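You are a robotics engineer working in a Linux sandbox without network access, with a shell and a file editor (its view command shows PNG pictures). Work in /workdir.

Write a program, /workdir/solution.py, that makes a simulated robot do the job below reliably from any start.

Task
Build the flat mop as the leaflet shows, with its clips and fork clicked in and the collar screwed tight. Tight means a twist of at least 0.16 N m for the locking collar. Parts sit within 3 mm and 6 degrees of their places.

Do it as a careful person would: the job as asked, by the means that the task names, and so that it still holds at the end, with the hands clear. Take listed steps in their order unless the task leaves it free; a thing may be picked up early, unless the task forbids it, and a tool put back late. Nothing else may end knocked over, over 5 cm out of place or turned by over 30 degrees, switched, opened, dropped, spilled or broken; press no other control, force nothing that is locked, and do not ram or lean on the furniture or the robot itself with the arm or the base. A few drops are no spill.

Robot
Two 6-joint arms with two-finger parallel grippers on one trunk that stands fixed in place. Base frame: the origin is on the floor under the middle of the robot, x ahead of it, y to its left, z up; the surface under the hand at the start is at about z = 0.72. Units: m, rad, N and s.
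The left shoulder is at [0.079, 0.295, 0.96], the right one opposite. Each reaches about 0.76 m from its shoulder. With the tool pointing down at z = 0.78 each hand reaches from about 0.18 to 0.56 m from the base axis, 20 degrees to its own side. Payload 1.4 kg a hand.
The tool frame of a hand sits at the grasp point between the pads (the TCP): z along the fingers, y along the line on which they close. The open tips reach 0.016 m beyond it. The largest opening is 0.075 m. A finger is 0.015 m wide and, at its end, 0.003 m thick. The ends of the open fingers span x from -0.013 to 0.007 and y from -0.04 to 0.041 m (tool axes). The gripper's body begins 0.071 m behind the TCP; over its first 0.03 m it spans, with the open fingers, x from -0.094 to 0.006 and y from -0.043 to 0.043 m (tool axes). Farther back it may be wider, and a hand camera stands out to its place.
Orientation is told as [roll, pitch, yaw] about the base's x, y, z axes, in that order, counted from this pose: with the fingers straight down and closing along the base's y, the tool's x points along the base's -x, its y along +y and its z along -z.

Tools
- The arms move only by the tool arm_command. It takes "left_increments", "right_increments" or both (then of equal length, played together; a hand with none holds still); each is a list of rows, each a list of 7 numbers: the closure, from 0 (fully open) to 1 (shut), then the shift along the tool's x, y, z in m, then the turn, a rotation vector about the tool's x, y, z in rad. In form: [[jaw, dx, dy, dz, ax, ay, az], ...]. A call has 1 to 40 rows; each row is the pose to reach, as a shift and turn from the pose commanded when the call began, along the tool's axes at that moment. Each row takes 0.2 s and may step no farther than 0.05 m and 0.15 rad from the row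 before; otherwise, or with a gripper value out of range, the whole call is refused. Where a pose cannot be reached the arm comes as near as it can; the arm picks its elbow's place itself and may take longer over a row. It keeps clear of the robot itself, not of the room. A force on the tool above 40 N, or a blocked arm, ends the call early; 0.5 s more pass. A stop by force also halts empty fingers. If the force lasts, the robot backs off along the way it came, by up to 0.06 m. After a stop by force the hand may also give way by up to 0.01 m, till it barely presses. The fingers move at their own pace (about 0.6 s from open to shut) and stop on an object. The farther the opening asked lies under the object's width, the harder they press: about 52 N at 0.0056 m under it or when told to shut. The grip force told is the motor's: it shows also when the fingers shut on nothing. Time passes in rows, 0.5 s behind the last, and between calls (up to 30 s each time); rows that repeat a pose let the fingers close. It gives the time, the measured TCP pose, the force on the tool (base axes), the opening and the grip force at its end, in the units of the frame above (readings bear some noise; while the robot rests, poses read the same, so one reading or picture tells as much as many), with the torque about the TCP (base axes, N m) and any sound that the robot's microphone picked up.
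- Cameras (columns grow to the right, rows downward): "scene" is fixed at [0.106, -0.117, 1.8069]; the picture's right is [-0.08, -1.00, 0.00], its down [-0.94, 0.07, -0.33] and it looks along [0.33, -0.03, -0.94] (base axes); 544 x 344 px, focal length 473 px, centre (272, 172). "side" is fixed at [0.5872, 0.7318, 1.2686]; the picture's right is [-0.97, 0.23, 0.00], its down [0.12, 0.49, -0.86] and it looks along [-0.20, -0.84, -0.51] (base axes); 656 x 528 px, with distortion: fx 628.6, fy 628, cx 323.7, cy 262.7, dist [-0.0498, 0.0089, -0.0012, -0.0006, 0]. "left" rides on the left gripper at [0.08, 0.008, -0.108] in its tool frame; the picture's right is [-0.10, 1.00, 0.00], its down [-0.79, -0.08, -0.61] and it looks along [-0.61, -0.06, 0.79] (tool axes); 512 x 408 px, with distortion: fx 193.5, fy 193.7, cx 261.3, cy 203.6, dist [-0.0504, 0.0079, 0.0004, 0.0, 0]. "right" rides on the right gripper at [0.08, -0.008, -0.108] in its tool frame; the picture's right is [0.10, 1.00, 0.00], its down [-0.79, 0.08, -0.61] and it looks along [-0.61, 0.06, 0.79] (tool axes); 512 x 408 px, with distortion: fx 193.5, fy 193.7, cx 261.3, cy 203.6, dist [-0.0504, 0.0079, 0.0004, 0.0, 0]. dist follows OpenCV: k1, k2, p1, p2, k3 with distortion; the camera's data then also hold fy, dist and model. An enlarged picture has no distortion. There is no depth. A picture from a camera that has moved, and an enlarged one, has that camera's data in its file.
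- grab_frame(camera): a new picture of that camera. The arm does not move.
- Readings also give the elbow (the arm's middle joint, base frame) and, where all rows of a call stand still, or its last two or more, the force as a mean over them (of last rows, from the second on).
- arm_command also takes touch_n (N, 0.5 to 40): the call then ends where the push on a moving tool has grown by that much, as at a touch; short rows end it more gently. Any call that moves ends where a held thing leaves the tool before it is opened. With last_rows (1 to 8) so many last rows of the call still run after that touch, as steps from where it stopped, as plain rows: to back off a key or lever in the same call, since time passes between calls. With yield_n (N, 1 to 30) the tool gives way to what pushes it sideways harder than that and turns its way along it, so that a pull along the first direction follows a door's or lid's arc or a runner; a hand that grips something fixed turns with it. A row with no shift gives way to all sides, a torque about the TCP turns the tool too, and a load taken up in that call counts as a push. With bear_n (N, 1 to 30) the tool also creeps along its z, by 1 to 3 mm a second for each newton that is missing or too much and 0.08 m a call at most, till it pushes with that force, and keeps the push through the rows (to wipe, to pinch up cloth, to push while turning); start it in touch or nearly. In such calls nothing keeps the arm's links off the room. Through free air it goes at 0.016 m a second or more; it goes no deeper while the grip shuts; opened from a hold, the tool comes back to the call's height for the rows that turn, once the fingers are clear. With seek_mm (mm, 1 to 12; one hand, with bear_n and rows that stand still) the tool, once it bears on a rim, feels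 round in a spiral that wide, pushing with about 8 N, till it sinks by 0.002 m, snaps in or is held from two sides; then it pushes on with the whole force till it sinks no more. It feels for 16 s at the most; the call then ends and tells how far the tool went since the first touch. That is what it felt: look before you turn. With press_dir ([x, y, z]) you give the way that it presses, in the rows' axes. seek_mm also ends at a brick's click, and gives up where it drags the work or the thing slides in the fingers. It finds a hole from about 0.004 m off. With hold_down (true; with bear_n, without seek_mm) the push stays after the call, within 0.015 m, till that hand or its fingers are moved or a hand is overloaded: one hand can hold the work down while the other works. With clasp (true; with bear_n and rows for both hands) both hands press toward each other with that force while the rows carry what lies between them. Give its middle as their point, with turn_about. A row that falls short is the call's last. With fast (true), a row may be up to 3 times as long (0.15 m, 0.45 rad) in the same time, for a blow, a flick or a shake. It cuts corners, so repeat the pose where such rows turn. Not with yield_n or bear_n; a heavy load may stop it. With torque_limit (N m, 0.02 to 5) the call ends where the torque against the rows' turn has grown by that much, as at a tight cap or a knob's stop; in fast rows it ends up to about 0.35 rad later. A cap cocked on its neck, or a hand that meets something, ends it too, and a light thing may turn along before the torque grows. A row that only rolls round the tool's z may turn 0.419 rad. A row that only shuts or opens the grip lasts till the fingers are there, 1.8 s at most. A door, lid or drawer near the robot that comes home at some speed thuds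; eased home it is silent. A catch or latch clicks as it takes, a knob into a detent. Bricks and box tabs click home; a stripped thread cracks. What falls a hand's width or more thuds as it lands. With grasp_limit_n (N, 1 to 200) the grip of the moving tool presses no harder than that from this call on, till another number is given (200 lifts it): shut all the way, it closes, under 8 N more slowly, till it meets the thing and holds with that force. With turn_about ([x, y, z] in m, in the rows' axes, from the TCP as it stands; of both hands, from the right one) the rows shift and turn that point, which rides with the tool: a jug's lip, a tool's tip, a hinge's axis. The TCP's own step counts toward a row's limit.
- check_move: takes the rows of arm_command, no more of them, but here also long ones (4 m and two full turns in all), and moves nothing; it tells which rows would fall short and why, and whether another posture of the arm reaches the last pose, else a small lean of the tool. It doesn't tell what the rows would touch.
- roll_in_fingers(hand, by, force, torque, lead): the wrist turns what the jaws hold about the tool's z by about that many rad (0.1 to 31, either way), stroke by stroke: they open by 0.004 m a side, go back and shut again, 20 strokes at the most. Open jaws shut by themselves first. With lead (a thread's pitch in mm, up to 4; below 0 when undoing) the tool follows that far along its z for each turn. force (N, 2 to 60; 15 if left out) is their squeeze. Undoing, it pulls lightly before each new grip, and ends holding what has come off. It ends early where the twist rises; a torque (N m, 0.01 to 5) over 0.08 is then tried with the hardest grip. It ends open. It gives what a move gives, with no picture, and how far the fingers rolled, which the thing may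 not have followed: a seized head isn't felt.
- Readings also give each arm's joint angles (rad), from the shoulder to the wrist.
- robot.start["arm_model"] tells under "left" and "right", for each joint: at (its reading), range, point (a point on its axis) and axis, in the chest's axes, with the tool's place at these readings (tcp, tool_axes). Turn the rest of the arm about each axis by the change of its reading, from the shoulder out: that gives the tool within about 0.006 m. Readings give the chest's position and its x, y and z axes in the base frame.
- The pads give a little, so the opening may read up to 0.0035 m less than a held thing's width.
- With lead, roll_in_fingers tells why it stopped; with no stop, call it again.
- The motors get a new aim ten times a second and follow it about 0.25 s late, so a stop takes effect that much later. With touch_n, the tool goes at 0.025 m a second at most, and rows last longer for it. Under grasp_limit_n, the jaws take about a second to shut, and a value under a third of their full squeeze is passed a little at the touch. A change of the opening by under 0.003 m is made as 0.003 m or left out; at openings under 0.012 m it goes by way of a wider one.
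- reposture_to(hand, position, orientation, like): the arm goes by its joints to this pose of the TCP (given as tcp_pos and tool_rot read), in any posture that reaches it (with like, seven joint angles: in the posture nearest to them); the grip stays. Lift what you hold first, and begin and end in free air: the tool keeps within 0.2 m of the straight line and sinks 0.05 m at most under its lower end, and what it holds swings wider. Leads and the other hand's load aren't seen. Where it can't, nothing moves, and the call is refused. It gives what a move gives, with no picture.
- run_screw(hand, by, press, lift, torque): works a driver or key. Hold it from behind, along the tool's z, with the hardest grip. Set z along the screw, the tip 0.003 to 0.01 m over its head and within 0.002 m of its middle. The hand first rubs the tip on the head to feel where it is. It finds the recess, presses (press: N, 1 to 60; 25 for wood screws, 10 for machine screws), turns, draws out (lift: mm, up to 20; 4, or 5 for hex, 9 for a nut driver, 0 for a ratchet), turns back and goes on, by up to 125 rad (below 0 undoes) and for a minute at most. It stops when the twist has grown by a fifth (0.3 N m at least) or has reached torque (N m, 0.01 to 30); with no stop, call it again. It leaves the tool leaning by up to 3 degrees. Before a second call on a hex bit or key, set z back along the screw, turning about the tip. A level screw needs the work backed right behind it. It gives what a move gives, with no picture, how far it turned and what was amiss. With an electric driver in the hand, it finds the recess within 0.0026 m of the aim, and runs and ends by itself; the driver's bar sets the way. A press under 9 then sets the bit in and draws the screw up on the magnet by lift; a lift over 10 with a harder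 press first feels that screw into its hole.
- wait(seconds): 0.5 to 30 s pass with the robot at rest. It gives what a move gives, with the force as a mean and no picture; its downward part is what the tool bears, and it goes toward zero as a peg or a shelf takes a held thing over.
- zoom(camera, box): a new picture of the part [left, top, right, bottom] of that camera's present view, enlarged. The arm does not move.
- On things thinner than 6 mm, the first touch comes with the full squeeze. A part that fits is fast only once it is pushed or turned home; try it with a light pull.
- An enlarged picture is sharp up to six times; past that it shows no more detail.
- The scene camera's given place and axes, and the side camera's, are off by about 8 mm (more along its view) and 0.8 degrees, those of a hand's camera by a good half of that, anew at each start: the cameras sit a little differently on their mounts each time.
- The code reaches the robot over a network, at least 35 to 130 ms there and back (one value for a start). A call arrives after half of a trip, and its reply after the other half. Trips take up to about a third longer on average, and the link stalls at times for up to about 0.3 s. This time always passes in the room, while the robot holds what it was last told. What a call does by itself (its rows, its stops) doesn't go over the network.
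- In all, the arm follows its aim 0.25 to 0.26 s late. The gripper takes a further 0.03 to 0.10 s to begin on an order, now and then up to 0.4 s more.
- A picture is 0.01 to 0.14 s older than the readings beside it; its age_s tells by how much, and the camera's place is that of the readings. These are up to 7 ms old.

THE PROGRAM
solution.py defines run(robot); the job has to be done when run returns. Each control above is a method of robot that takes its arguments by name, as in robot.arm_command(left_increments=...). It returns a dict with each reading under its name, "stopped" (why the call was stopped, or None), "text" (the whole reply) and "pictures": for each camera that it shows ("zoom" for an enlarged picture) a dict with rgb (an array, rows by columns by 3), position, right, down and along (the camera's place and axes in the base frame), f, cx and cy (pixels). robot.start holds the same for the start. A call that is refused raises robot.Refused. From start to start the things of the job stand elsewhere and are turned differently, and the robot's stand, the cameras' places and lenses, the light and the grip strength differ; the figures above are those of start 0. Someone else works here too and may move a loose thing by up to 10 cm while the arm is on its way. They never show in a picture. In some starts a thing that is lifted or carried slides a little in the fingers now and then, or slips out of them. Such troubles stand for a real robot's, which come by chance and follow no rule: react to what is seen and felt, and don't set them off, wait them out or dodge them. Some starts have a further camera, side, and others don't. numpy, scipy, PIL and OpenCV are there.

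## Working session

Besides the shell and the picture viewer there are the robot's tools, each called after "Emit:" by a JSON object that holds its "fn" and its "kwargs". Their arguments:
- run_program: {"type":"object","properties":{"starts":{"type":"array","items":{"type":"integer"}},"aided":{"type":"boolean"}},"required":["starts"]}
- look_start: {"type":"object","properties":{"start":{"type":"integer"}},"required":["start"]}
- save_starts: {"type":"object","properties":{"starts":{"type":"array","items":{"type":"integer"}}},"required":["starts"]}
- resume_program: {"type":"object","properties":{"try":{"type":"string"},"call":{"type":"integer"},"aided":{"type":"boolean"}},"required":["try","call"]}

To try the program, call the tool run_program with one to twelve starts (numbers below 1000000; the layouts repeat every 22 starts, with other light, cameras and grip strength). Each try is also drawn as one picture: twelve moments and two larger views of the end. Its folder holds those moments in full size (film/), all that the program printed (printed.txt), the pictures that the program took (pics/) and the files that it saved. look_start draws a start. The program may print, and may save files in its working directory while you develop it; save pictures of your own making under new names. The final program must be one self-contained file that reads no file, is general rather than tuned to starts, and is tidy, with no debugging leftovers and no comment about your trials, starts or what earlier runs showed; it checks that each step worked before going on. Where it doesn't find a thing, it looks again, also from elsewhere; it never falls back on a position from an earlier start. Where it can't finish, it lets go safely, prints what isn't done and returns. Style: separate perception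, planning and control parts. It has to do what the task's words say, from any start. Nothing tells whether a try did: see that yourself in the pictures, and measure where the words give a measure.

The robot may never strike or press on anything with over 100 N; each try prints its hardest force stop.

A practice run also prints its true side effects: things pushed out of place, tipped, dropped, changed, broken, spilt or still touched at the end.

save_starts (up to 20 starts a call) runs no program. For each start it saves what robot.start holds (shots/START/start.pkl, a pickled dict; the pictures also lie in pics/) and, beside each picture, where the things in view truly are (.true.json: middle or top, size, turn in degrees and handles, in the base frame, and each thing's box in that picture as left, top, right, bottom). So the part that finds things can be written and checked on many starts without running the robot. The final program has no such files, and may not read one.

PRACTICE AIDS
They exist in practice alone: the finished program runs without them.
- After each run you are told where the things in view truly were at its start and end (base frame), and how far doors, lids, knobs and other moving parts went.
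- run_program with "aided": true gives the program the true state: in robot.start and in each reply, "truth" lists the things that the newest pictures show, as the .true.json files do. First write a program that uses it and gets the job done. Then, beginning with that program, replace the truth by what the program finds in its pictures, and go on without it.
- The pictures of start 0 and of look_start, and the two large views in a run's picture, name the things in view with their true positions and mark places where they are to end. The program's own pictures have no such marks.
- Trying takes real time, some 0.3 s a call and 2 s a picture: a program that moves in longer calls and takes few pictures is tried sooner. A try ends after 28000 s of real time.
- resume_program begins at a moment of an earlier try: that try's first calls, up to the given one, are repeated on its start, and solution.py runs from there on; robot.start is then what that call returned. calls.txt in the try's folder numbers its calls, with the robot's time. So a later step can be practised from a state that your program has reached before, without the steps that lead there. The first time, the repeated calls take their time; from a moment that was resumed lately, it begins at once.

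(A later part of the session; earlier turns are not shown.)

```bash
cd /workdir; cat src/h_control.py src/i_worker.py
```

```text
# =============================================================================
# Control: the arms
# =============================================================================

ROW_SHIFT, ROW_TURN, MOST_ROWS, MOST_CALLS = 0.04, 0.11, 40, 20


def eased(count):
    """Shares of a way for that many rows, the first and last ones shorter."""
    steps = np.minimum(np.minimum(np.arange(count), np.arange(count)[::-1]) + 1.0, 2)
    return np.cumsum(steps) / steps.sum()


def joint_rows(hand, start, goal, pace=1.0):
    shares = np.linspace(0, 1, 41)
    T = forward(hand, start + np.outer(shares, goal - start))
    turns = Rotation.from_matrix(T[1:, :3, :3] @ T[:-1, :3, :3].transpose(0, 2, 1)).magnitude()
    effort = np.maximum(np.linalg.norm(np.diff(T[:, :3, 3], axis=0), axis=1) / ROW_SHIFT, turns / ROW_TURN) / pace
    effort = np.r_[0, np.cumsum(effort + 1e-9)]
    shares = np.interp(eased(int(effort[-1]) + 2) * effort[-1], effort, shares)
    return list(forward(hand, start + np.outer(shares, goal - start)))


class Arm:
    """One soft arm. It is told true poses, which its calibration turns into those of its readings.

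    Its aim is the pose last commanded, which is only guessed after a call that has stopped or fallen short. Its
    lead is how far the joints' aims had to be ahead of them, against weight and friction, at the last stop in free air.
    """

    def __init__(self, link, hand, calibration):
        self.link, self.hand, self.calibration = link, hand, calibration
        self.closure, self.lead = 1 - self.width / WIDEST, np.zeros(6)
        self.aim, self.guessed = self.reading, False

    def read(self, name):
        return np.array(self.link.readings[f"{self.hand}_{name}"], float)

    @property
    def reading(self):
        return pose(Rotation.from_euler("xyz", self.read("tool_rot")).as_matrix() @ TOOL_DOWN, self.read("tcp_pos"))

    @property
    def tool(self):
        return self.calibration.tool(self.hand, self.reading)

    @property
    def joints(self):
        return inverse(self.hand, self.tool)[0]

    @property
    def width(self):
        return float(self.read("gripper_width"))

    def posture(self, tool=None):
        """The joint readings, now or when the tool has this pose."""
        return (inverse(self.hand, self.reading) if tool is None else self.calibration.posture(self.hand, tool))[0]

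    def play(self, aims, leaning=False):
        """Runs through the aims in as many calls as they need; tells if it got through, as a leaning arm need not."""
        for _ in range(MOST_CALLS):
            steps = inv(self.aim) @ np.array(aims[:MOST_ROWS])
            turns = Rotation.from_matrix(steps[:, :3, :3]).as_rotvec()
            count = np.argmax(np.r_[np.linalg.norm(turns, axis=1), np.inf] > 2)
            rows = np.c_[np.full(len(steps), np.clip(self.closure, 0, 1)), steps[:, :3, 3], turns][:count]
            reply = self.link.call("arm_command", **{f"{self.hand}_increments": rows.tolist()})
            stopped, short = reply["stopped"], re.search(r"out of reach.*?row (\d+)", reply["text"])
            played, aims = aims[:count], aims[count:]
            self.aim = played[-1]
            if stopped or short:
                self.aim, self.guessed = played[int(short[1]) - 1] if leaning and not stopped else self.reading, True
                if leaning:
                    return False
                if stopped:
                    raise Trouble(f"the {self.hand} arm {stopped}")
                aims = aims and joint_rows(self.hand, self.posture(), inverse(self.hand, aims[0])[0]) + aims[1:]
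            if not aims:
                return True
        raise Trouble(f"the {self.hand} arm does not get there")

    def follow(self, postures, pace=1.0, leaning=False):
        postures = [inverse(self.hand, self.aim)[0], *postures]
        aims = [T for a, b in zip(postures, postures[1:]) for T in joint_rows(self.hand, a, b, pace)]
        return self.play(aims + aims[-1:] * 2, leaning)

    def travel(self, route):
        """Follows a route through free air, where the aim is known to lie by the reading."""
        if self.guessed:
            self.aim, self.guessed = self.reading, False
        postures = [self.posture(T) for T in forward(self.hand, route[1:])]
        self.follow(np.clip(postures, JOINT_LOW + 0.02, JOINT_HIGH - 0.02))

    def slide(self, tool, step=0.012):
        """Goes straight to a pose, keeping the lead that the joints' aims have now."""
        start, q = self.tool, self.posture()
        lead, way = inverse(self.hand, self.aim)[0] - q, gap(start, tool)
        count = int(max(np.linalg.norm(way[:3]) / step, np.linalg.norm(way[3:]) / (0.6 * ROW_TURN),
                        np.abs(self.posture(tool) - q).max() / (8 * step))) + 1
        aims = [forward(self.hand, self.posture(nudge(start, way * (k + 1) / count)) + lead) for k in range(count)]
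        self.play(aims + aims[-1:] * 2)

    def exert(self, force, point, tool=None):
        """Leans on what the hand touches, here or at a pose, with about this force at a point; tells if it could."""
        q = self.posture(tool)
        return self.follow([q + self.lead + give(self.hand, q, point, force)], 0.3, leaning=True)

    def relax(self):
        self.follow([self.posture() + self.lead], 0.4)

    def open_to(self, width):
        self.closure = 1 - min(width, WIDEST) / WIDEST
        self.play([self.aim])

    @contextmanager
    def way_back(self, width=None):
        """If the work within fails, the hand opens to the width, if one is given, and goes back to where it is now."""
        start = self.tool
        try:
            yield
        except Trouble:
            self.relax()
            if width:
                self.open_to(width)
            self.slide(start, 0.006)
            raise


class Approach:
    """Stops of an arm near one pose, each with a run-up in which every joint moves as it will along the way.

    So play and friction act alike at each stop, and what the aim must lead by is learnt from the earlier ones.
    """

    def __init__(self, arm, tool, way):
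        back = arm.posture(shift(-0.012 * unit(way)) @ tool) - arm.posture(tool)
        self.arm, self.way, self.leads = arm, unit(way), []
        self.run_up = np.where(back < -0.002, -1, 1) * np.clip(np.abs(back), 0.018, 0.07)

    def settle(self, tool, tolerance=np.inf, point=PADS):
        """Comes to the pose, again and again till a point of the tool is that near its line."""
        arm, goal, misses = self.arm, self.arm.posture(tool), []
        for attempt in range(6):
            aim = goal + (np.mean(self.leads[-4:], axis=0) if self.leads else 0)
            arm.follow([aim + self.run_up, aim + self.run_up, aim], 0.5)
            self.leads.append(aim - arm.posture())
            miss = apply(arm.tool, point) - apply(tool, point)
            note("   settle", miss * 1000)
            if np.hypot(np.linalg.norm(np.cross(miss, self.way)), miss @ self.way / 4) < tolerance * (1 + attempt / 4):
                break
            misses.append(np.linalg.norm(miss))
            if attempt > 1 and min(misses[-2:]) > 6 * MM:
                raise Trouble(f"something holds up the {arm.hand} hand")
        arm.lead = np.mean(self.leads[-2:], axis=0)
        note("   lead", arm.lead * 1000, "run", np.sign(self.run_up), "q", goal, (arm.aim - arm.reading)[:3, 3] * 1000)


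class Link:
    """The connection to the robot, with its newest readings and whether the last catch heard took or gave way."""

    def __init__(self, robot):
        self.robot, self.readings, self.latched = robot, robot.start, False

    def call(self, name, **arguments):
        try:
            reply = getattr(self.robot, name)(**arguments)
        except self.robot.Refused as refusal:
            raise Trouble(f"{name} was refused: {refusal}") from refusal
        for sound in re.findall("snap|click|pop", " ".join(re.findall("heard: (.*)", reply["text"]))):
            self.latched = sound != "pop"
        if "left_tcp_pos" in reply:
            self.readings = reply
        return reply
# =============================================================================
# Control: looking around, taking and putting down
# =============================================================================

class Worker:
    """Moves the arms among the things on the table and keeps the world up to date."""

    def __init__(self, robot):
        self.link, calibration = Link(robot), Calibration()
        self.arms = {hand: Arm(self.link, hand, calibration) for hand in HANDS}
        self.cameras, self.world = Cameras(self.link, self.arms), World(calibration)
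        self.load = None
        self.unknown, self.mistaken = [], []
        self.looked_from = {hand: [parked(hand)] for hand in HANDS}

    def space(self, hand):
        solids = self.world.obstacles() + self.unknown
        return Space(hand, self.world.calibration, solids, self.arms[other_hand(hand)].joints)

    def cargo(self, hand):
        return self.load.cloud if self.load and self.load.hand == hand else None

    def travel(self, hand, joints):
        arm, space = self.arms[hand], self.space(hand)
        for margin, narrows in mm((22, 0), (13, 0), (7, 0), (13, 30), (7, 50)):
            route = space.route(arm.joints, joints, arm.width, self.cargo(hand), margin, narrows)
            if route is not None:
                return arm.travel(route)
        raise Trouble(f"the {hand} arm finds no free way")

    def park(self, *hands):
        for hand in hands:
            if joint_distance(self.arms[hand].joints, parked(hand)) > 0.03:
                self.travel(hand, parked(hand))

    @contextmanager
    def overlooking(self, hand):
        """Turns a parked hand's camera to the middle of the table for a while."""
        self.travel(hand, parked(hand, 0.3))
        yield
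        self.park(hand)

    def go(self, hand, tool):
        self.park(other_hand(hand))
        self.travel(hand, inverse(hand, tool)[0])

    def free_hands(self, point):
        """The hands that hold nothing, the one nearer to a point first."""
        hands = [hand for hand in HANDS if self.cargo(hand) is None]
        return sorted(hands, key=lambda hand: np.linalg.norm(point - ARM_BASE[hand]))

    def look_at(self, target, distances, hands=None, across=0 * Z):
        """Brings a hand's camera to a target, from a posture unlike the last ones; gives the hand."""
        for direction, hand in itertools.product((across, 0 * Z), hands or self.free_hands(target)):
            self.park(other_hand(hand))
            choices = viewpoints(self.space(hand), target, distances, self.arms[hand].width, direction)
            if choices:
                earlier = self.looked_from[hand]
                earlier.append(max(choices, key=lambda q: min(np.linalg.norm(q - other) for other in earlier[-4:])))
                self.travel(hand, earlier[-1])
                return hand
        raise Trouble("no hand gets a view of the place")

    @contextmanager
    def keeping_high(self):
        """Keeps the arms above the parts, while it is not known where they lie."""
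        self.unknown = [box((0.15, -1, 0), (1, 1, TABLE_Z + 0.085))]
        if self.world.stand:
            self.unknown.append(drum(((0.04, 0), (0.04, 0.23)), self.world.stand.pose, 12))
        try:
            yield
        finally:
            self.unknown = []

    def spot_plate(self):
        """Finds the plate with the scene camera, or else with a hand's; gives that camera's name and the pose seen."""
        for name in ("scene", *self.free_hands(self.world.plate[:3, 3])):
            with self.overlooking(name) if name in HANDS else nullcontext(), suppress(Trouble):
                seen = find_plate(self.cameras, self.world, name)
                self.world.calibration.loosen_plate(0.02, seen)
                return name, seen
        raise Trouble("the plate is not in sight")

    def wake(self):
        """Parks the arms over whatever lies below them, and fits the cameras and the arms to the scene."""
        world, cameras = self.world, self.cameras
        for hand, arm in self.arms.items():
            self.unknown = [box((0.3, -1, 0), (1, 1, min(arm.tool[2, 3] - 0.03, 0.99)))]
            world.wall = min(-0.62, arm.tool[1, 3] - 0.1)
            if arm.width < WIDEST - 2 * MM:
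                arm.open_to(WIDEST)
            self.park(hand)
        (finder, seen), mounted = self.spot_plate(), {}
        for hand in HANDS:
            with self.overlooking(hand), suppress(Trouble):
                cameras.balance(hand)
                mounted[hand] = cameras.fit_mount(hand)
                sight_plate(cameras, world, hand, 0.05)
        cameras.align(finder, seen, world.plate)
        views = cameras.tiles("scene") + [cameras.look("right")]
        world.leaflet = find_leaflet([cameras.look("scene"), views[-1]], world.plate)
        world.stand = next(iter(search(STAND, views, world.built_things(), 1, doubt=6)), None)
        world.wall = right_edge(bare_table(views))
        with self.keeping_high():
            for hand, count in itertools.product(HANDS[::-1], range(4)):
                with suppress(Trouble):
                    self.look_at(world.plate[:3, 3], (0.25, 0.3, 0.36, 0.43, 0.5), [hand])
                    mounted[hand] = mounted[hand] or cameras.fit_mount(hand)
                    sight_plate(cameras, world, hand, 0.03 if count < 2 else 0.012)
            self.park(*HANDS)

    def outlooks(self):
        """Sets of views of the table: from the scene camera first, then from the hands at more and more places."""
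        cameras = self.cameras
        views = cameras.tiles("scene")
        self.world.bare = bare_table(views + [cameras.look("right")])
        yield views
        for hand in HANDS[::-1]:
            with self.overlooking(hand):
                views = cameras.tiles(hand)
            yield views
        for y, x in itertools.product((-0.42, -0.12, 0.18), (0.35, 0.6)):
            with suppress(Trouble):
                with self.keeping_high():
                    hand = self.look_at(np.array([x, y, TABLE_Z]), (0.3, 0.36, 0.43, 0.5))
                yield [cameras.look(hand, table_patch((x - 0.16, x + 0.16), (y - 0.18, y + 0.18)))]

    def relocate_plate(self):
        """Finds the plate anew, wherever it may have got to."""
        finder, seen = self.spot_plate()
        for hand in self.free_hands(seen[:3, 3]):
            with self.overlooking(hand), suppress(Trouble):
                sight_plate(self.cameras, self.world, hand, 0.03)
                break
        self.cameras.align(finder, seen, self.world.plate)

    def survey(self, kinds, fallen=False):
        """Finds the plate, the stand and the loose parts of these kinds, which may have fallen."""
        world = self.world
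        self.park(*HANDS)
        world.loose = []
        self.relocate_plate()
        found = {kind: [] for kind in (STAND, TUBE, CLIP, COLLAR, PIN, FORK, SOCKET) if kind in kinds or kind is STAND}
        for views in self.outlooks():
            known = world.built_things() + [world.leaflet] * bool(world.leaflet)
            for kind in found:
                count = max(kinds.count(kind), 1)
                if kind is TUBE and found[STAND]:
                    found[TUBE] = find_tube(views, found[STAND][0], known, found[TUBE], self.mistaken)
                elif sum(thing.score > GOOD for thing in found[kind]) < count:
                    found[kind] = search(kind, views, known, count, fallen and kind is not STAND,
                                         found=found[kind], mistaken=self.mistaken)
                known += [thing for thing in found[kind][:count] if thing.score > FAINT]
            world.stand = next((thing for thing in known if thing.kind is STAND), world.stand)
            world.loose = [thing for thing in known if thing.kind in kinds and thing in found[thing.kind]]
            if found[STAND] and sum(thing.score > GOOD for thing in world.loose) == len(kinds):
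                break
        if not world.stand:
            raise Trouble("the stand is not in sight")
        world.wall = min([world.wall] + [thing.hull.low[1] - 0.04 for thing in world.fixtures() + world.loose
                                         if thing.score > GOOD and thing.kind is not LEAFLET])

    def examine(self, thing, across=0 * Z):
        """Measures a loose thing's pose from nearby; gives the view."""
        hand = self.look_at(thing.middle, (0.17, 0.21, 0.26, 0.32, 0.4), across=across)
        return self.measure(thing, hand, 0.025)

    def orient(self, socket):
        """Finds which way an upright socket's cross hole runs, which shows only from the side."""
        evidence, blockers = 0.0, self.world.blockers(socket)
        for _ in range(5):
            view = self.examine(socket, across=Z)
            evidence += hole_shown(socket.pose, view, blockers) - hole_shown(socket.pose @ QUARTER_TURN, view, blockers)
            note("HOLE", evidence, np.abs(unit(apply(inv(socket.pose), view.eye))))
            if abs(evidence) > 1.2:
                break
        if evidence < 0:
            socket.pose = socket.pose @ QUARTER_TURN

    def measure(self, thing, hand, radius):
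        try:
            seen, view = sight_thing(self.cameras, self.world, hand, thing, radius)
        except Trouble:
            self.mistaken.append(thing)
            raise
        thing.pose = thing.kind.twin_near(seen, thing.pose)
        return view

    def grip(self, visit, thing):
        """Grips a part as a visit says, after a close look at it; tells whether it lay as the visit supposed."""
        arm, planned = self.arms[visit.hand], thing.pose
        self.park(other_hand(arm.hand))
        arm.open_to(visit.grasp.width + FINGER_GAP)
        hover = visit.tool @ shift(-STAND_OFF * Z)
        self.go(arm.hand, hover)
        approach = Approach(arm, hover, hover[:3, 2])
        approach.settle(hover)
        self.measure(thing, arm.hand, 0.02)
        tool = thing.pose @ inv(planned) @ visit.tool
        change = gap(visit.tool, tool)
        if np.linalg.norm(change[:3]) > 10 * MM or np.linalg.norm(change[3:]) > 6 * DEG:
            return False
        approach.settle(tool @ shift(-STAND_OFF * Z), 1 * MM)
        with arm.way_back(visit.grasp.width + FINGER_GAP):
            for back, allowed in mm((30, 9), (10, 7), (0, 5.5)):
                arm.slide(tool @ shift(-back * Z), 0.006)
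                miss = (inv(tool) @ arm.tool)[:3, 3] + back * Z
                note("pick miss", miss * 1000)
                if np.linalg.norm(miss - max(miss[2], 0) / 2 * Z) > allowed:
                    raise Trouble(f"the fingers met something on the way to the {thing.kind.name}")
            off = gap(shift(PADS), inv(arm.tool) @ tool @ shift(PADS)) * (1, 0, 1, 0, 1, 0)
            arm.open_to(0)
            if abs(arm.width + 1.5 * MM - visit.grasp.width) > 5 * MM:
                raise Trouble(f"the fingers missed the {thing.kind.name}")
        self.world.loose.remove(thing)
        in_hand = nudge(shift(PADS), off) @ shift(-PADS) @ inv(visit.grasp.tool)
        self.load = Load(arm.hand, thing.kind, visit.grasp.width, thing.pose, in_hand, in_hand)
        return True

    def pick(self, visit, thing):
        """Grips a part and lifts it clear; a tube that sinks in the fingers is lifted that much farther."""
        if self.grip(visit, thing):
            arm, gripped = self.arms[visit.hand], self.load.pose
            arm.slide(shift(visit.station.out) @ arm.tool, 0.008)
            self.check_load()
            sunk = (arm.tool @ (gripped - self.load.pose))[2, 3]
            if thing.kind is TUBE and sunk > 5 * MM:
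                arm.slide(shift(sunk * Z) @ arm.tool, 0.008)
        return self.load is not None

    def holds(self):
        return self.load is not None and abs(self.arms[self.load.hand].width + 1.5 * MM - self.load.width) < 8 * MM

    def check_load(self, also=()):
        """Measures how the part sits in the fingers; gives the view, which also holds the further points."""
        load, arm = self.load, self.arms[self.load.hand]
        if not self.holds():
            raise Trouble(f"the {load.kind.name} has slipped out of the fingers")
        corners = apply(arm.tool @ load.pose, load.kind.hull.corners)
        view = self.cameras.look(load.hand, around([*corners, *also], 0.012))
        self.load = sight_load(view, arm.tool, load, self.world.blockers())
        return view

    def check_room(self, planned, tool):
        """Makes sure that the hand can still take the load, which may have slid since the plan, to a tool's pose."""
        load = self.load
        swung = np.linalg.norm(gap(planned.pose, load.pose)[3:]) > 25 * DEG
        if swung or load.gripped is not planned.gripped and not self.space(load.hand).admits(tool, load.width):
            raise Trouble(f"the {load.kind.name} has slid too far in the fingers")

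    def let_go(self):
        """Opens the fingers and draws them back."""
        load, self.load = self.load, None
        arm = self.arms[load.hand]
        arm.open_to(load.width + FINGER_GAP * 0.8)
        arm.slide(arm.tool @ shift(-STAND_OFF * Z), 0.008)

    def put_down(self, visit):
        """Sets the held part down at a station on the way, and looks where it has come to lie."""
        arm, planned = self.arms[visit.hand], self.load
        self.go(arm.hand, shift(visit.station.out) @ visit.tool)
        with suppress(Trouble):
            self.check_load()
        tool = visit.pose @ inv(self.load.pose)
        self.check_room(planned, tool)
        Approach(arm, tool, -Z).settle(shift(0.01 * Z) @ tool, 2 * MM)
        arm.slide(shift(-3 * MM * Z) @ tool, 0.002)
        note("down", gap(tool, arm.tool)[:3] * 1000, arm.push)
        arm.relax()
        thing = Thing(self.load.kind, self.load.kind.twin_near(visit.station.pose, visit.pose))
        self.let_go()
        self.world.loose.append(thing)
        self.measure(thing, arm.hand, 0.01)
```

```bash
cd /workdir; cat src/j_fitter.py
```

```text
# =============================================================================
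# Control: fitting the parts
# =============================================================================

SNAPPING = CLIP, FORK
HOPS = [mm((0, 0), (1.4, 0), (-1.4, 0)), mm((0, 0), (2.8, 0), (-2.8, 0), (0, 1.3), (0, -1.3)),
        mm((1.4, 1.3), (-1.4, -1.3), (1.4, -1.3), (-1.4, 1.3))]
SINGLE_HOPS = [[hop] for hop in mm((0, 0), (1.7, 0), (-1.7, 0), (0, 1.2), (0, -1.2), (3.2, 0), (-3.2, 0), (0, 0))]
PIN_LEANS = [axis * 2.3 * DEG for axis in (0 * Z, Z, -Z, -Y, Y)]
STRIDE, PIN_WEIGHT = 4 * MM, 2.0
COLLAR_HOPS = [mm((0, 0))] * 3


@dataclass
class Fitting:
    """A part that has been let go in its seat, and whether it has been found to be home."""
    step: Step
    seat: np.ndarray
    secured: bool = False


class Fitter(Worker):
    """Puts parts into their seats."""

    def __init__(self, robot):
        super().__init__(robot)
        self.last = None

    def lacking(self, step, seat):
        """How far the held part still has to go to a seat's pose, by the arm's readings."""
        return (seat - self.arms[self.load.hand].tool @ self.load.pose)[:3, 3] @ seat[:3, :3] @ step.way

    def advance(self, step, seat, depth, pace=0.003):
        """Moves the held part along its way till it should have entered that deep; gives how deep it has."""
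        arm, way = self.arms[self.load.hand], seat[:3, :3] @ step.way
        arm.slide(shift((self.lacking(step, seat) - step.depth + depth) * way) @ arm.tool, pace)
        return step.depth - self.lacking(step, seat)

    def line_up(self, step, visit, tolerance=0.55 * MM):
        """Brings the held part by sight to just before its seat; gives the seat's pose and the approach."""
        arm, before = self.arms[visit.hand], shift(-(step.depth + HOVER) * step.way)
        seat = step.kind.twin_near(self.world.plate @ visit.station.seat, visit.pose)
        tip = step.way * (step.kind.hull.corners @ step.way).max()
        way = seat[:3, :3] @ step.way
        target = shift(-6 * MM * way) @ seat @ before @ inv(self.load.pose)
        self.go(arm.hand, shift(-0.008 * way) @ target)
        approach, planned = Approach(arm, target, way), self.load
        for attempt in range(5):
            approach.settle(target, 0.45 * MM if attempt else np.inf, apply(self.load.pose, tip))
            close_up = self.check_load(also=[apply(seat @ before, tip) + 0.012 * way])
            plate = sight_plate(self.cameras, self.world, arm.hand, 0 if attempt else 0.01, [close_up], self.load)
            part = arm.tool @ self.load.pose
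            seat = step.kind.twin_near(plate @ visit.station.seat, part)
            target = seat @ before @ inv(self.load.pose)
            miss = apply(inv(seat @ before) @ part, tip) - tip
            aside, lean = np.linalg.norm(np.cross(miss, step.way)), np.linalg.norm(gap(part, seat)[3:])
            note("line", attempt, miss * 1000, gap(part, seat)[3:] / DEG)
            home = step.kind.twin_near(self.world.plate @ visit.station.seat, part) @ inv(self.load.pose)
            self.check_room(planned, home)
            if aside < tolerance * (1 + attempt / 4) and lean < 1.5 * DEG and abs(miss @ step.way) < 2 * MM:
                break
        return seat, approach

    def line_up_collar(self, step, visit):
        """Brings the collar over the tube, whose top it would hide from there and is so seen from beside it."""
        arm, before = self.arms[visit.hand], shift((step.depth + HOVER) * Z)
        top = apply(self.world.plate @ TUBE_SEAT, TUBE_LENGTH * Z)
        look = beside(self.space(arm.hand), visit.pose @ before @ inv(self.load.pose), self.load, top)
        self.go(arm.hand, shift(0.01 * Z) @ look)
        approach, planned = Approach(arm, look, -Z), self.load
        approach.settle(look)
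        view = self.check_load(also=[top - 0.04 * Z, *around(top, 0.015)])
        plate = self.world.plate
        with suppress(Trouble):
            plate = sight_plate(self.cameras, self.world, arm.hand, 0.01, (), self.load)
        view.camera = self.cameras.pose(arm.hand)
        tube = sight_tube(view, plate @ TUBE_SEAT, Thing(COLLAR, arm.tool @ self.load.pose).solids)
        seat = COLLAR.twin_near(tube @ inv(TUBE_SEAT) @ COLLAR_SEAT, visit.pose)
        target = seat @ before @ inv(self.load.pose)
        self.check_room(planned, seat @ inv(self.load.pose))
        arm.slide(shift(0.008 * Z) @ target)
        approach.settle(target, 0.5 * MM)
        return seat, approach

    def probe(self, step, seat, depth=12 * MM):
        """Tries the held part in the opening that it stands before; gives the seat's pose if it goes in that deep."""
        arm, entered = self.arms[self.load.hand], self.advance(step, seat, depth)
        note("IN", step.kind.name, "entered", entered * 1000, "of", depth * 1000, arm.push)
        if entered < depth - 5 * MM:
            arm.exert(4 * seat[:3, :3] @ step.way, apply(arm.tool, PADS))
            entered = step.depth - self.lacking(step, seat)
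            note("  nudged", entered * 1000, arm.push)
        return seat if entered > depth - 6.5 * MM else None

    def probe_tube(self, step, seat):
        """Tries the tube in the socket and looks where its foot has got to, as the rim may swing it aside."""
        if self.probe(step, seat) is None:
            return None
        self.check_load()
        foot = (inv(seat) @ self.arms[self.load.hand].tool @ self.load.pose)[:3, 3]
        note("FOOT", foot * 1000)
        return seat if np.hypot(*foot[:2]) < 8 * MM and foot[2] < step.depth - 3 * MM else None

    def centre_collar(self, seat, tolerance, guess):
        """Moves the collar aside till the tube is seen in its middle.

        A camera that looks from the side can't tell how far off they are; that way, the tool goes to a guessed place.
        """
        arm, tube = self.arms[self.load.hand], seat @ inv(COLLAR_SEAT) @ TUBE_SEAT
        blind = blind_way(arm.tool)
        for _ in range(4):
            view = self.check_load()
            collar, miss = arm.tool @ self.load.pose, 0 * Z
            with suppress(Trouble):
                seen = (sight_shoulder if blind.any() else sight_knob)(view, tube, collar)
                miss = (seen - apply(collar, COLLAR_LIP * Z)) * (1, 1, 0)
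            note("  knob", miss * 1000)
            miss += blind * (blind @ (guess - apply(arm.tool, PADS) - miss))
            if np.linalg.norm(miss) < tolerance:
                return
            arm.slide(shift(miss) @ arm.tool)

    def probe_collar(self, step, seat):
        """Lowers the collar over the knob and then over the tube's shoulder, on which its lip may land."""
        arm = self.arms[self.load.hand]
        start = apply(arm.tool, PADS)
        for depth in mm(14, 28):
            if self.probe(step, seat, depth) is None:
                return None
            self.centre_collar(seat, 1.2 * MM, start)
        for hop in mm(0, 2.5, -2.5, 4.5, -4.5):
            self.advance(step, seat, 37 * MM)
            self.centre_collar(seat, 0.6 * MM, start + hop * blind_way(arm.tool))
            if self.probe(step, seat, 53 * MM) is not None:
                return seat
            arm.relax()
        return None

    def feed(self, arm, plate, home, way, weight=0.0):
        """Moves the tool along a way to a pose, both in the plate's frame; gives the plate's pose and the way left.

        The tool bears down with a weight, and its push grows while it lags. The light plate gives way to a little
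        more, so each stride is checked by sight. In the first one, the joints' play looks like such a slide.
        """
        force, plates, lefts = weight / 2, [plate], [np.inf, (home - inv(plate) @ arm.tool)[:3, 3] @ way]
        while lefts[-1] > 0 and force < 3 + weight and np.linalg.norm(gap(plates[0], plate)[:3]) < 0.012:
            ahead, before = plate[:3, :3] @ way, arm.tool
            arm.exert(force * ahead - weight * Z, apply(before, PADS), plate @ shift((STRIDE - lefts[-1]) * way) @ home)
            self.world.calibration.loosen_plate(3 * MM)
            with suppress(Trouble):
                plate = sight_plate(self.cameras, self.world, arm.hand, 0.012, (), self.load)
            plates.append(plate)
            lefts.append((home - inv(plate) @ arm.tool)[:3, 3] @ way)
            note("FEED", force, "left", lefts[-1] * 1000, "slid", gap(plates[0], plate)[:3] @ ahead * 1000, arm.push @ plate[:3, :3], gap(home, inv(plate) @ arm.tool)[[1, 2, 4, 5]] * (1000, 1000, 1 / DEG, 1 / DEG))
            force = max(force + 1 - gap(before, arm.tool)[:3] @ ahead / STRIDE, 0)
            dragged = len(plates) > 3 and gap(plates[-3], plate)[:3] @ ahead > 0.7 * STRIDE
            if lefts[-3] - lefts[-1] < STRIDE / 2 and (dragged or force > 2 * weight or lefts[-1] < STRIDE):
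                break
        return plate, lefts[-1]

    def probe_pin(self, step, seat):
        """Feeds the pin through the holes, leaning it anew where it misses the far one or sticks, or else out again.

        Gives the seat if it stays in. Once past the first rim it bears down: if it lifts the plate, it takes it along.
        """
        arm = self.arms[self.load.hand]
        on_plate = min(step.seats, key=lambda T: np.linalg.norm(gap(self.world.plate @ T, seat)))
        way, home = on_plate[:3, :3] @ step.way, shift(self.lacking(step, seat) * step.way) @ inv(seat) @ arm.tool
        outside = shift(-(step.depth + HOVER) * way) @ on_plate @ home
        plate, left = self.feed(arm, seat @ inv(on_plate), shift((HOVER + 5 * MM) * way) @ outside, way)
        if left > 3 * MM:
            return None
        for lean in PIN_LEANS:
            leaning = on_plate @ turn(lean)
            plate, left = self.feed(arm, plate, leaning @ home, leaning[:3, :3] @ step.way, PIN_WEIGHT)
            if left < 4 * MM:
                return plate @ on_plate
            arm.relax()
            note("lean after", lean / DEG)
            leaving = left > 15 * MM or lean is PIN_LEANS[-1]
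            back = outside if leaving else shift(-(left + 6 * MM) * way) @ on_plate @ home
            plate, left = self.feed(arm, plate, back, -way, PIN_WEIGHT)
            if leaving and left < HOVER + 3 * MM:
                return None
        return plate @ on_plate

    def enter(self, step, visit):
        """Feels for the opening: a part that lands on the rim is lifted and tried a little aside. Gives the seat."""
        arm = self.arms[visit.hand]
        probe = {PIN: self.probe_pin, TUBE: self.probe_tube, COLLAR: self.probe_collar}.get(step.kind, self.probe)
        for hops in {PIN: SINGLE_HOPS, TUBE: SINGLE_HOPS, COLLAR: COLLAR_HOPS}.get(step.kind, HOPS):
            seat, approach = (self.line_up_collar if step.kind is COLLAR else self.line_up)(step, visit)
            start = arm.tool
            across = start[:3, 1] * np.copysign(1, start[:3, 1] @ seat[:3, 1])
            sideways = np.c_[unit(np.cross(across, approach.way)), across]
            for hop in hops:
                if hop.any():
                    note("hop", hop * 1000)
                    approach.settle(shift(sideways @ hop) @ start, 0.5 * MM)
                with arm.way_back():
                    entered = probe(step, seat)
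                if entered is not None:
                    return entered
                arm.relax()
                arm.slide(shift(-0.004 * approach.way) @ start, 0.004)
            self.world.calibration.loosen_plate(2 * MM)
        raise Trouble(f"the {step.kind.name} does not go in")

    def lower_socket(self, step, seat):
        """Lowers the socket to the fork's floor, past the low walls on which it may land."""
        arm = self.arms[self.load.hand]
        start, lacks = arm.tool, []
        for aside in mm(0, 2.5, -2.5, 4.5, -4.5, 0):
            if lacks:
                arm.slide(shift(aside * seat[:3, 1]) @ start, 0.003)
            self.advance(step, seat, step.depth + 2 * MM)
            arm.exert(-5 * Z, apply(arm.tool, PADS))
            lacks.append(self.lacking(step, seat))
            note("LACK", aside * 1000, lacks[-1] * 1000, arm.push)
            arm.relax()
            if lacks[-1] < max(2.3 * MM, lacks[0] - 3.5 * MM):
                break

    def bear(self, arm, point, forces):
        """Presses down harder and harder till there is a click."""
        for force in forces:
            if self.link.latched or not arm.exert(-force * Z, apply(arm.tool, point)):
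                break
            note("PRESS", force, apply(arm.tool, point) * 1000, arm.push, self.link.latched)
        arm.relax()

    def press(self, step, seat, short=0.0):
        """Pushes on a part that lies that far short of its seat, with the fingertips or by a pinch; gives the hand."""
        visit = plan_press(self.world, step, seat)
        arm, on_plate = self.arms[visit.hand], inv(self.world.plate) @ visit.tool
        way = visit.pose[:3, :3] @ step.way
        self.park(other_hand(arm.hand))
        arm.open_to(visit.grasp.width)
        self.go(arm.hand, shift(0.025 * Z - (short + 0.015) * way) @ visit.tool)
        approach = Approach(arm, visit.tool, way)
        approach.settle(shift(0.012 * Z - (short + 0.013) * way) @ visit.tool)
        plate = sight_plate(self.cameras, self.world, arm.hand, 0.01)
        approach.settle(shift(-(short + 0.012) * way) @ plate @ on_plate, 1 * MM)
        with arm.way_back(visit.grasp.width):
            if step is LEVELLING:
                arm.slide(shift(2 * MM * way) @ plate @ on_plate, 0.002)
                arm.exert(2 * way, apply(arm.tool, FINGER_REACH * Z))
                arm.relax()
            elif step.kind is PIN:
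                self.feed(arm, plate, shift(2 * MM * way @ plate[:3, :3]) @ on_plate, way @ plate[:3, :3])
                arm.relax()
            else:
                arm.slide(shift(4 * MM * way) @ plate @ on_plate, 0.003)
                arm.open_to(0 if step.kind is SOCKET else visit.grasp.width)
                self.bear(arm, FINGER_REACH * Z, (8, 16, 22, 28, 34))
                arm.open_to(visit.grasp.width)
        arm.slide(shift(-0.025 * way) @ arm.tool, 0.008)
        return arm.hand

    def push_in(self, step, seat):
        """Takes the held part from the opening to the end of its way."""
        arm, way = self.arms[self.load.hand], seat[:3, :3] @ step.way
        if step.kind is SOCKET:
            return self.lower_socket(step, seat)
        if step.kind is not PIN and self.lacking(step, seat) > 2 * MM:
            self.advance(step, seat, *((step.depth - 0.02, 0.005) if step.kind is COLLAR else (step.depth + 2 * MM,)))
        note("LACK", self.lacking(step, seat) * 1000, arm.push)
        if step.kind in SNAPPING:
            return self.bear(arm, PADS, (9, 14, 18, 22))
        arm.exert((2 if step.kind is PIN else 5) * way, apply(arm.tool, PADS))
        note("LACK", self.lacking(step, seat) * 1000, arm.push, self.link.latched)
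        arm.relax()

    def insert(self, step, visit):
        """Takes the held part to its seat, pushes it in and lets it go."""
        arm = self.arms[visit.hand]
        if step.kind in SNAPPING:
            self.link.latched = False
        seat = self.enter(step, visit)
        try:
            self.push_in(step, seat)
        except Trouble as trouble:
            print(f"While the {step.kind.name} went in, {trouble}.")
            arm.relax()
        self.world.built.append((step.kind, visit.station.seat))
        self.last = Fitting(step, visit.station.seat)
        self.let_go()

    def inspect(self, step, seat, hand=None, looks=3):
        """A fitted part's pose in its seat's frame, as a hand sees it from where it is or from elsewhere; or None."""
        world = self.world
        middle = apply(world.plate @ seat, step.kind.middle)
        across = (world.plate @ seat)[:3, :3] @ step.way * (step.kind is PIN)
        for left in reversed(range(looks)):
            if not hand or abs(unit(middle - self.cameras.pose(hand)[:3, 3]) @ across) > ACROSS:
                hand = self.look_at(middle, (0.16, 0.2, 0.25, 0.3, 0.36, 0.45), across=across)
            world.calibration.loosen_plate(3 * MM)
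            try:
                plate = sight_plate(self.cameras, world, hand, 0.02)
            except Trouble:
                if not left:
                    raise
                hand = None
                continue
            view = self.cameras.look(hand, around(apply(plate @ seat, step.kind.hull.corners), 0.012))
            others = [Thing(kind, plate @ at) for kind, at in [(PLATE, np.eye(4))] + world.built if at is not seat]
            blockers = [solid for thing in others + world.loose + [world.stand] for solid in thing.solids]
            fit = sight_seated(view, step, plate @ seat, blockers)
            _seated(view, step, plate @ seat, fit, blockers)
            if fit.score > 0.35:
                return inv(plate @ seat) @ fit.pose
            hand = None
        return None

    def secure(self, hand=None):
        """Sees to it that the part fitted last is home. One that can't be got there counts as loose again."""
        fitting = self.last
        step, seat = fitting.step, fitting.seat
        for attempt in range(4):
            clicked = step.kind in SNAPPING and self.link.latched
            off = self.inspect(step, seat, hand, 1 if clicked else 3)
            short = np.inf if off is None else -off[:3, 3] @ step.way
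            needs_push = 1.8 * MM < short < 12 * MM if step.kind is PIN else step.kind in SNAPPING and not clicked
            if off is None or attempt == 3 or not needs_push:
                break
            hand = self.press(step, seat, max(short, 0))
        no_socket = step.kind is PIN and self.inspect(STEP_OF[SOCKET], SOCKET_SEAT, hand) is None
        fitting.secured = not no_socket and (clicked or short < step.slack)
        if fitting.secured:
            print(f"The {step.kind.name} has clicked in." if clicked else f"The {step.kind.name} is on.")
            return self.refasten() if step.kind in (SOCKET, PIN, TUBE) else None
        self.unfit(step, off)
        if step.kind is PIN and off is not None:
            self.draw_pin(fitting)
        if no_socket:
            self.unfit(STEP_OF[SOCKET], None)
            raise Trouble("the socket has fallen out of the fork")
        if off is None or step.kind is PIN:
            raise Trouble(f"the {step.kind.name} is not in its seat")

    def draw_pin(self, fitting):
        """Grips a pin that has not gone home, levels it and draws it out. If that fails, it counts as fitted again."""
        world, step, seat, pin = self.world, fitting.step, fitting.seat, self.world.loose[-1]
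        try:
            if not any(self.grip(plan_pick(world, step, pin), pin) for _ in range(2)):
                raise Trouble("the pin does not stay where it is")
            arm = self.arms[self.load.hand]
            plate = sight_plate(self.cameras, world, arm.hand, 0.012, [self.check_load()], self.load)
            off = inv(plate @ seat) @ arm.tool @ self.load.pose
            level = turn(X * rotvec(off[:3, :3])) @ inv(self.load.pose)
            arm.slide(plate @ seat @ shift(X * off[:3, 3]) @ level, 0.002)
            outside = seat @ shift(-(step.depth + 0.01) * X) @ level
            _, left = self.feed(arm, plate, outside, -seat[:3, 0], PIN_WEIGHT)
            arm.relax()
            if left > 7 * MM:
                raise Trouble("the pin sticks in the fork")
        except Trouble:
            world.built.append((PIN, seat))
            self.last = fitting
            if self.load:
                self.let_go()
            raise

    def dress_pin(self):
        """Pushes the pin home if it has crept out, and presses on its head till that turns no further."""
        step, hand, before = STEP_OF[PIN], None, np.inf
        seat = next(at for kind, at in self.world.built if kind is PIN)
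        for attempt in range(8):
            off = self.inspect(step, seat, hand)
            if off is None:
                raise Trouble("the pin is not in its seat")
            short, roll = -off[0, 3], wrap(rotvec(off[:3, :3])[0], np.pi / 2)
            if short > 1.3 * MM:
                hand, before = self.press(step, seat, short), np.inf
            elif abs(roll) > 8 * DEG or abs(roll - before) > (1 + attempt) * 1.1 * DEG:
                hand, before = self.press(LEVELLING, seat, 3 * MM), roll
            else:
                return
        raise Trouble("the pin does not stay square in its seat")

    def unfit(self, step, off):
        """Counts the part fitted last as loose again; off is its pose in its seat's frame, if that is known."""
        self.last, T = None, self.world.plate @ self.world.built.pop()[1]
        if off is not None:
            out = -(step.depth + off[:3, 3] @ step.way + 0.01) * (T @ off)[:3, :3] @ step.way
            self.world.loose.append(Thing(step.kind, T @ off, out=out))

    def refasten(self):
        """If the fork has been heard to come loose, presses it back in through the socket."""
        for _ in range(2):
            if not self.link.latched:
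                self.press(STEP_OF[SOCKET], SOCKET_SEAT)
```

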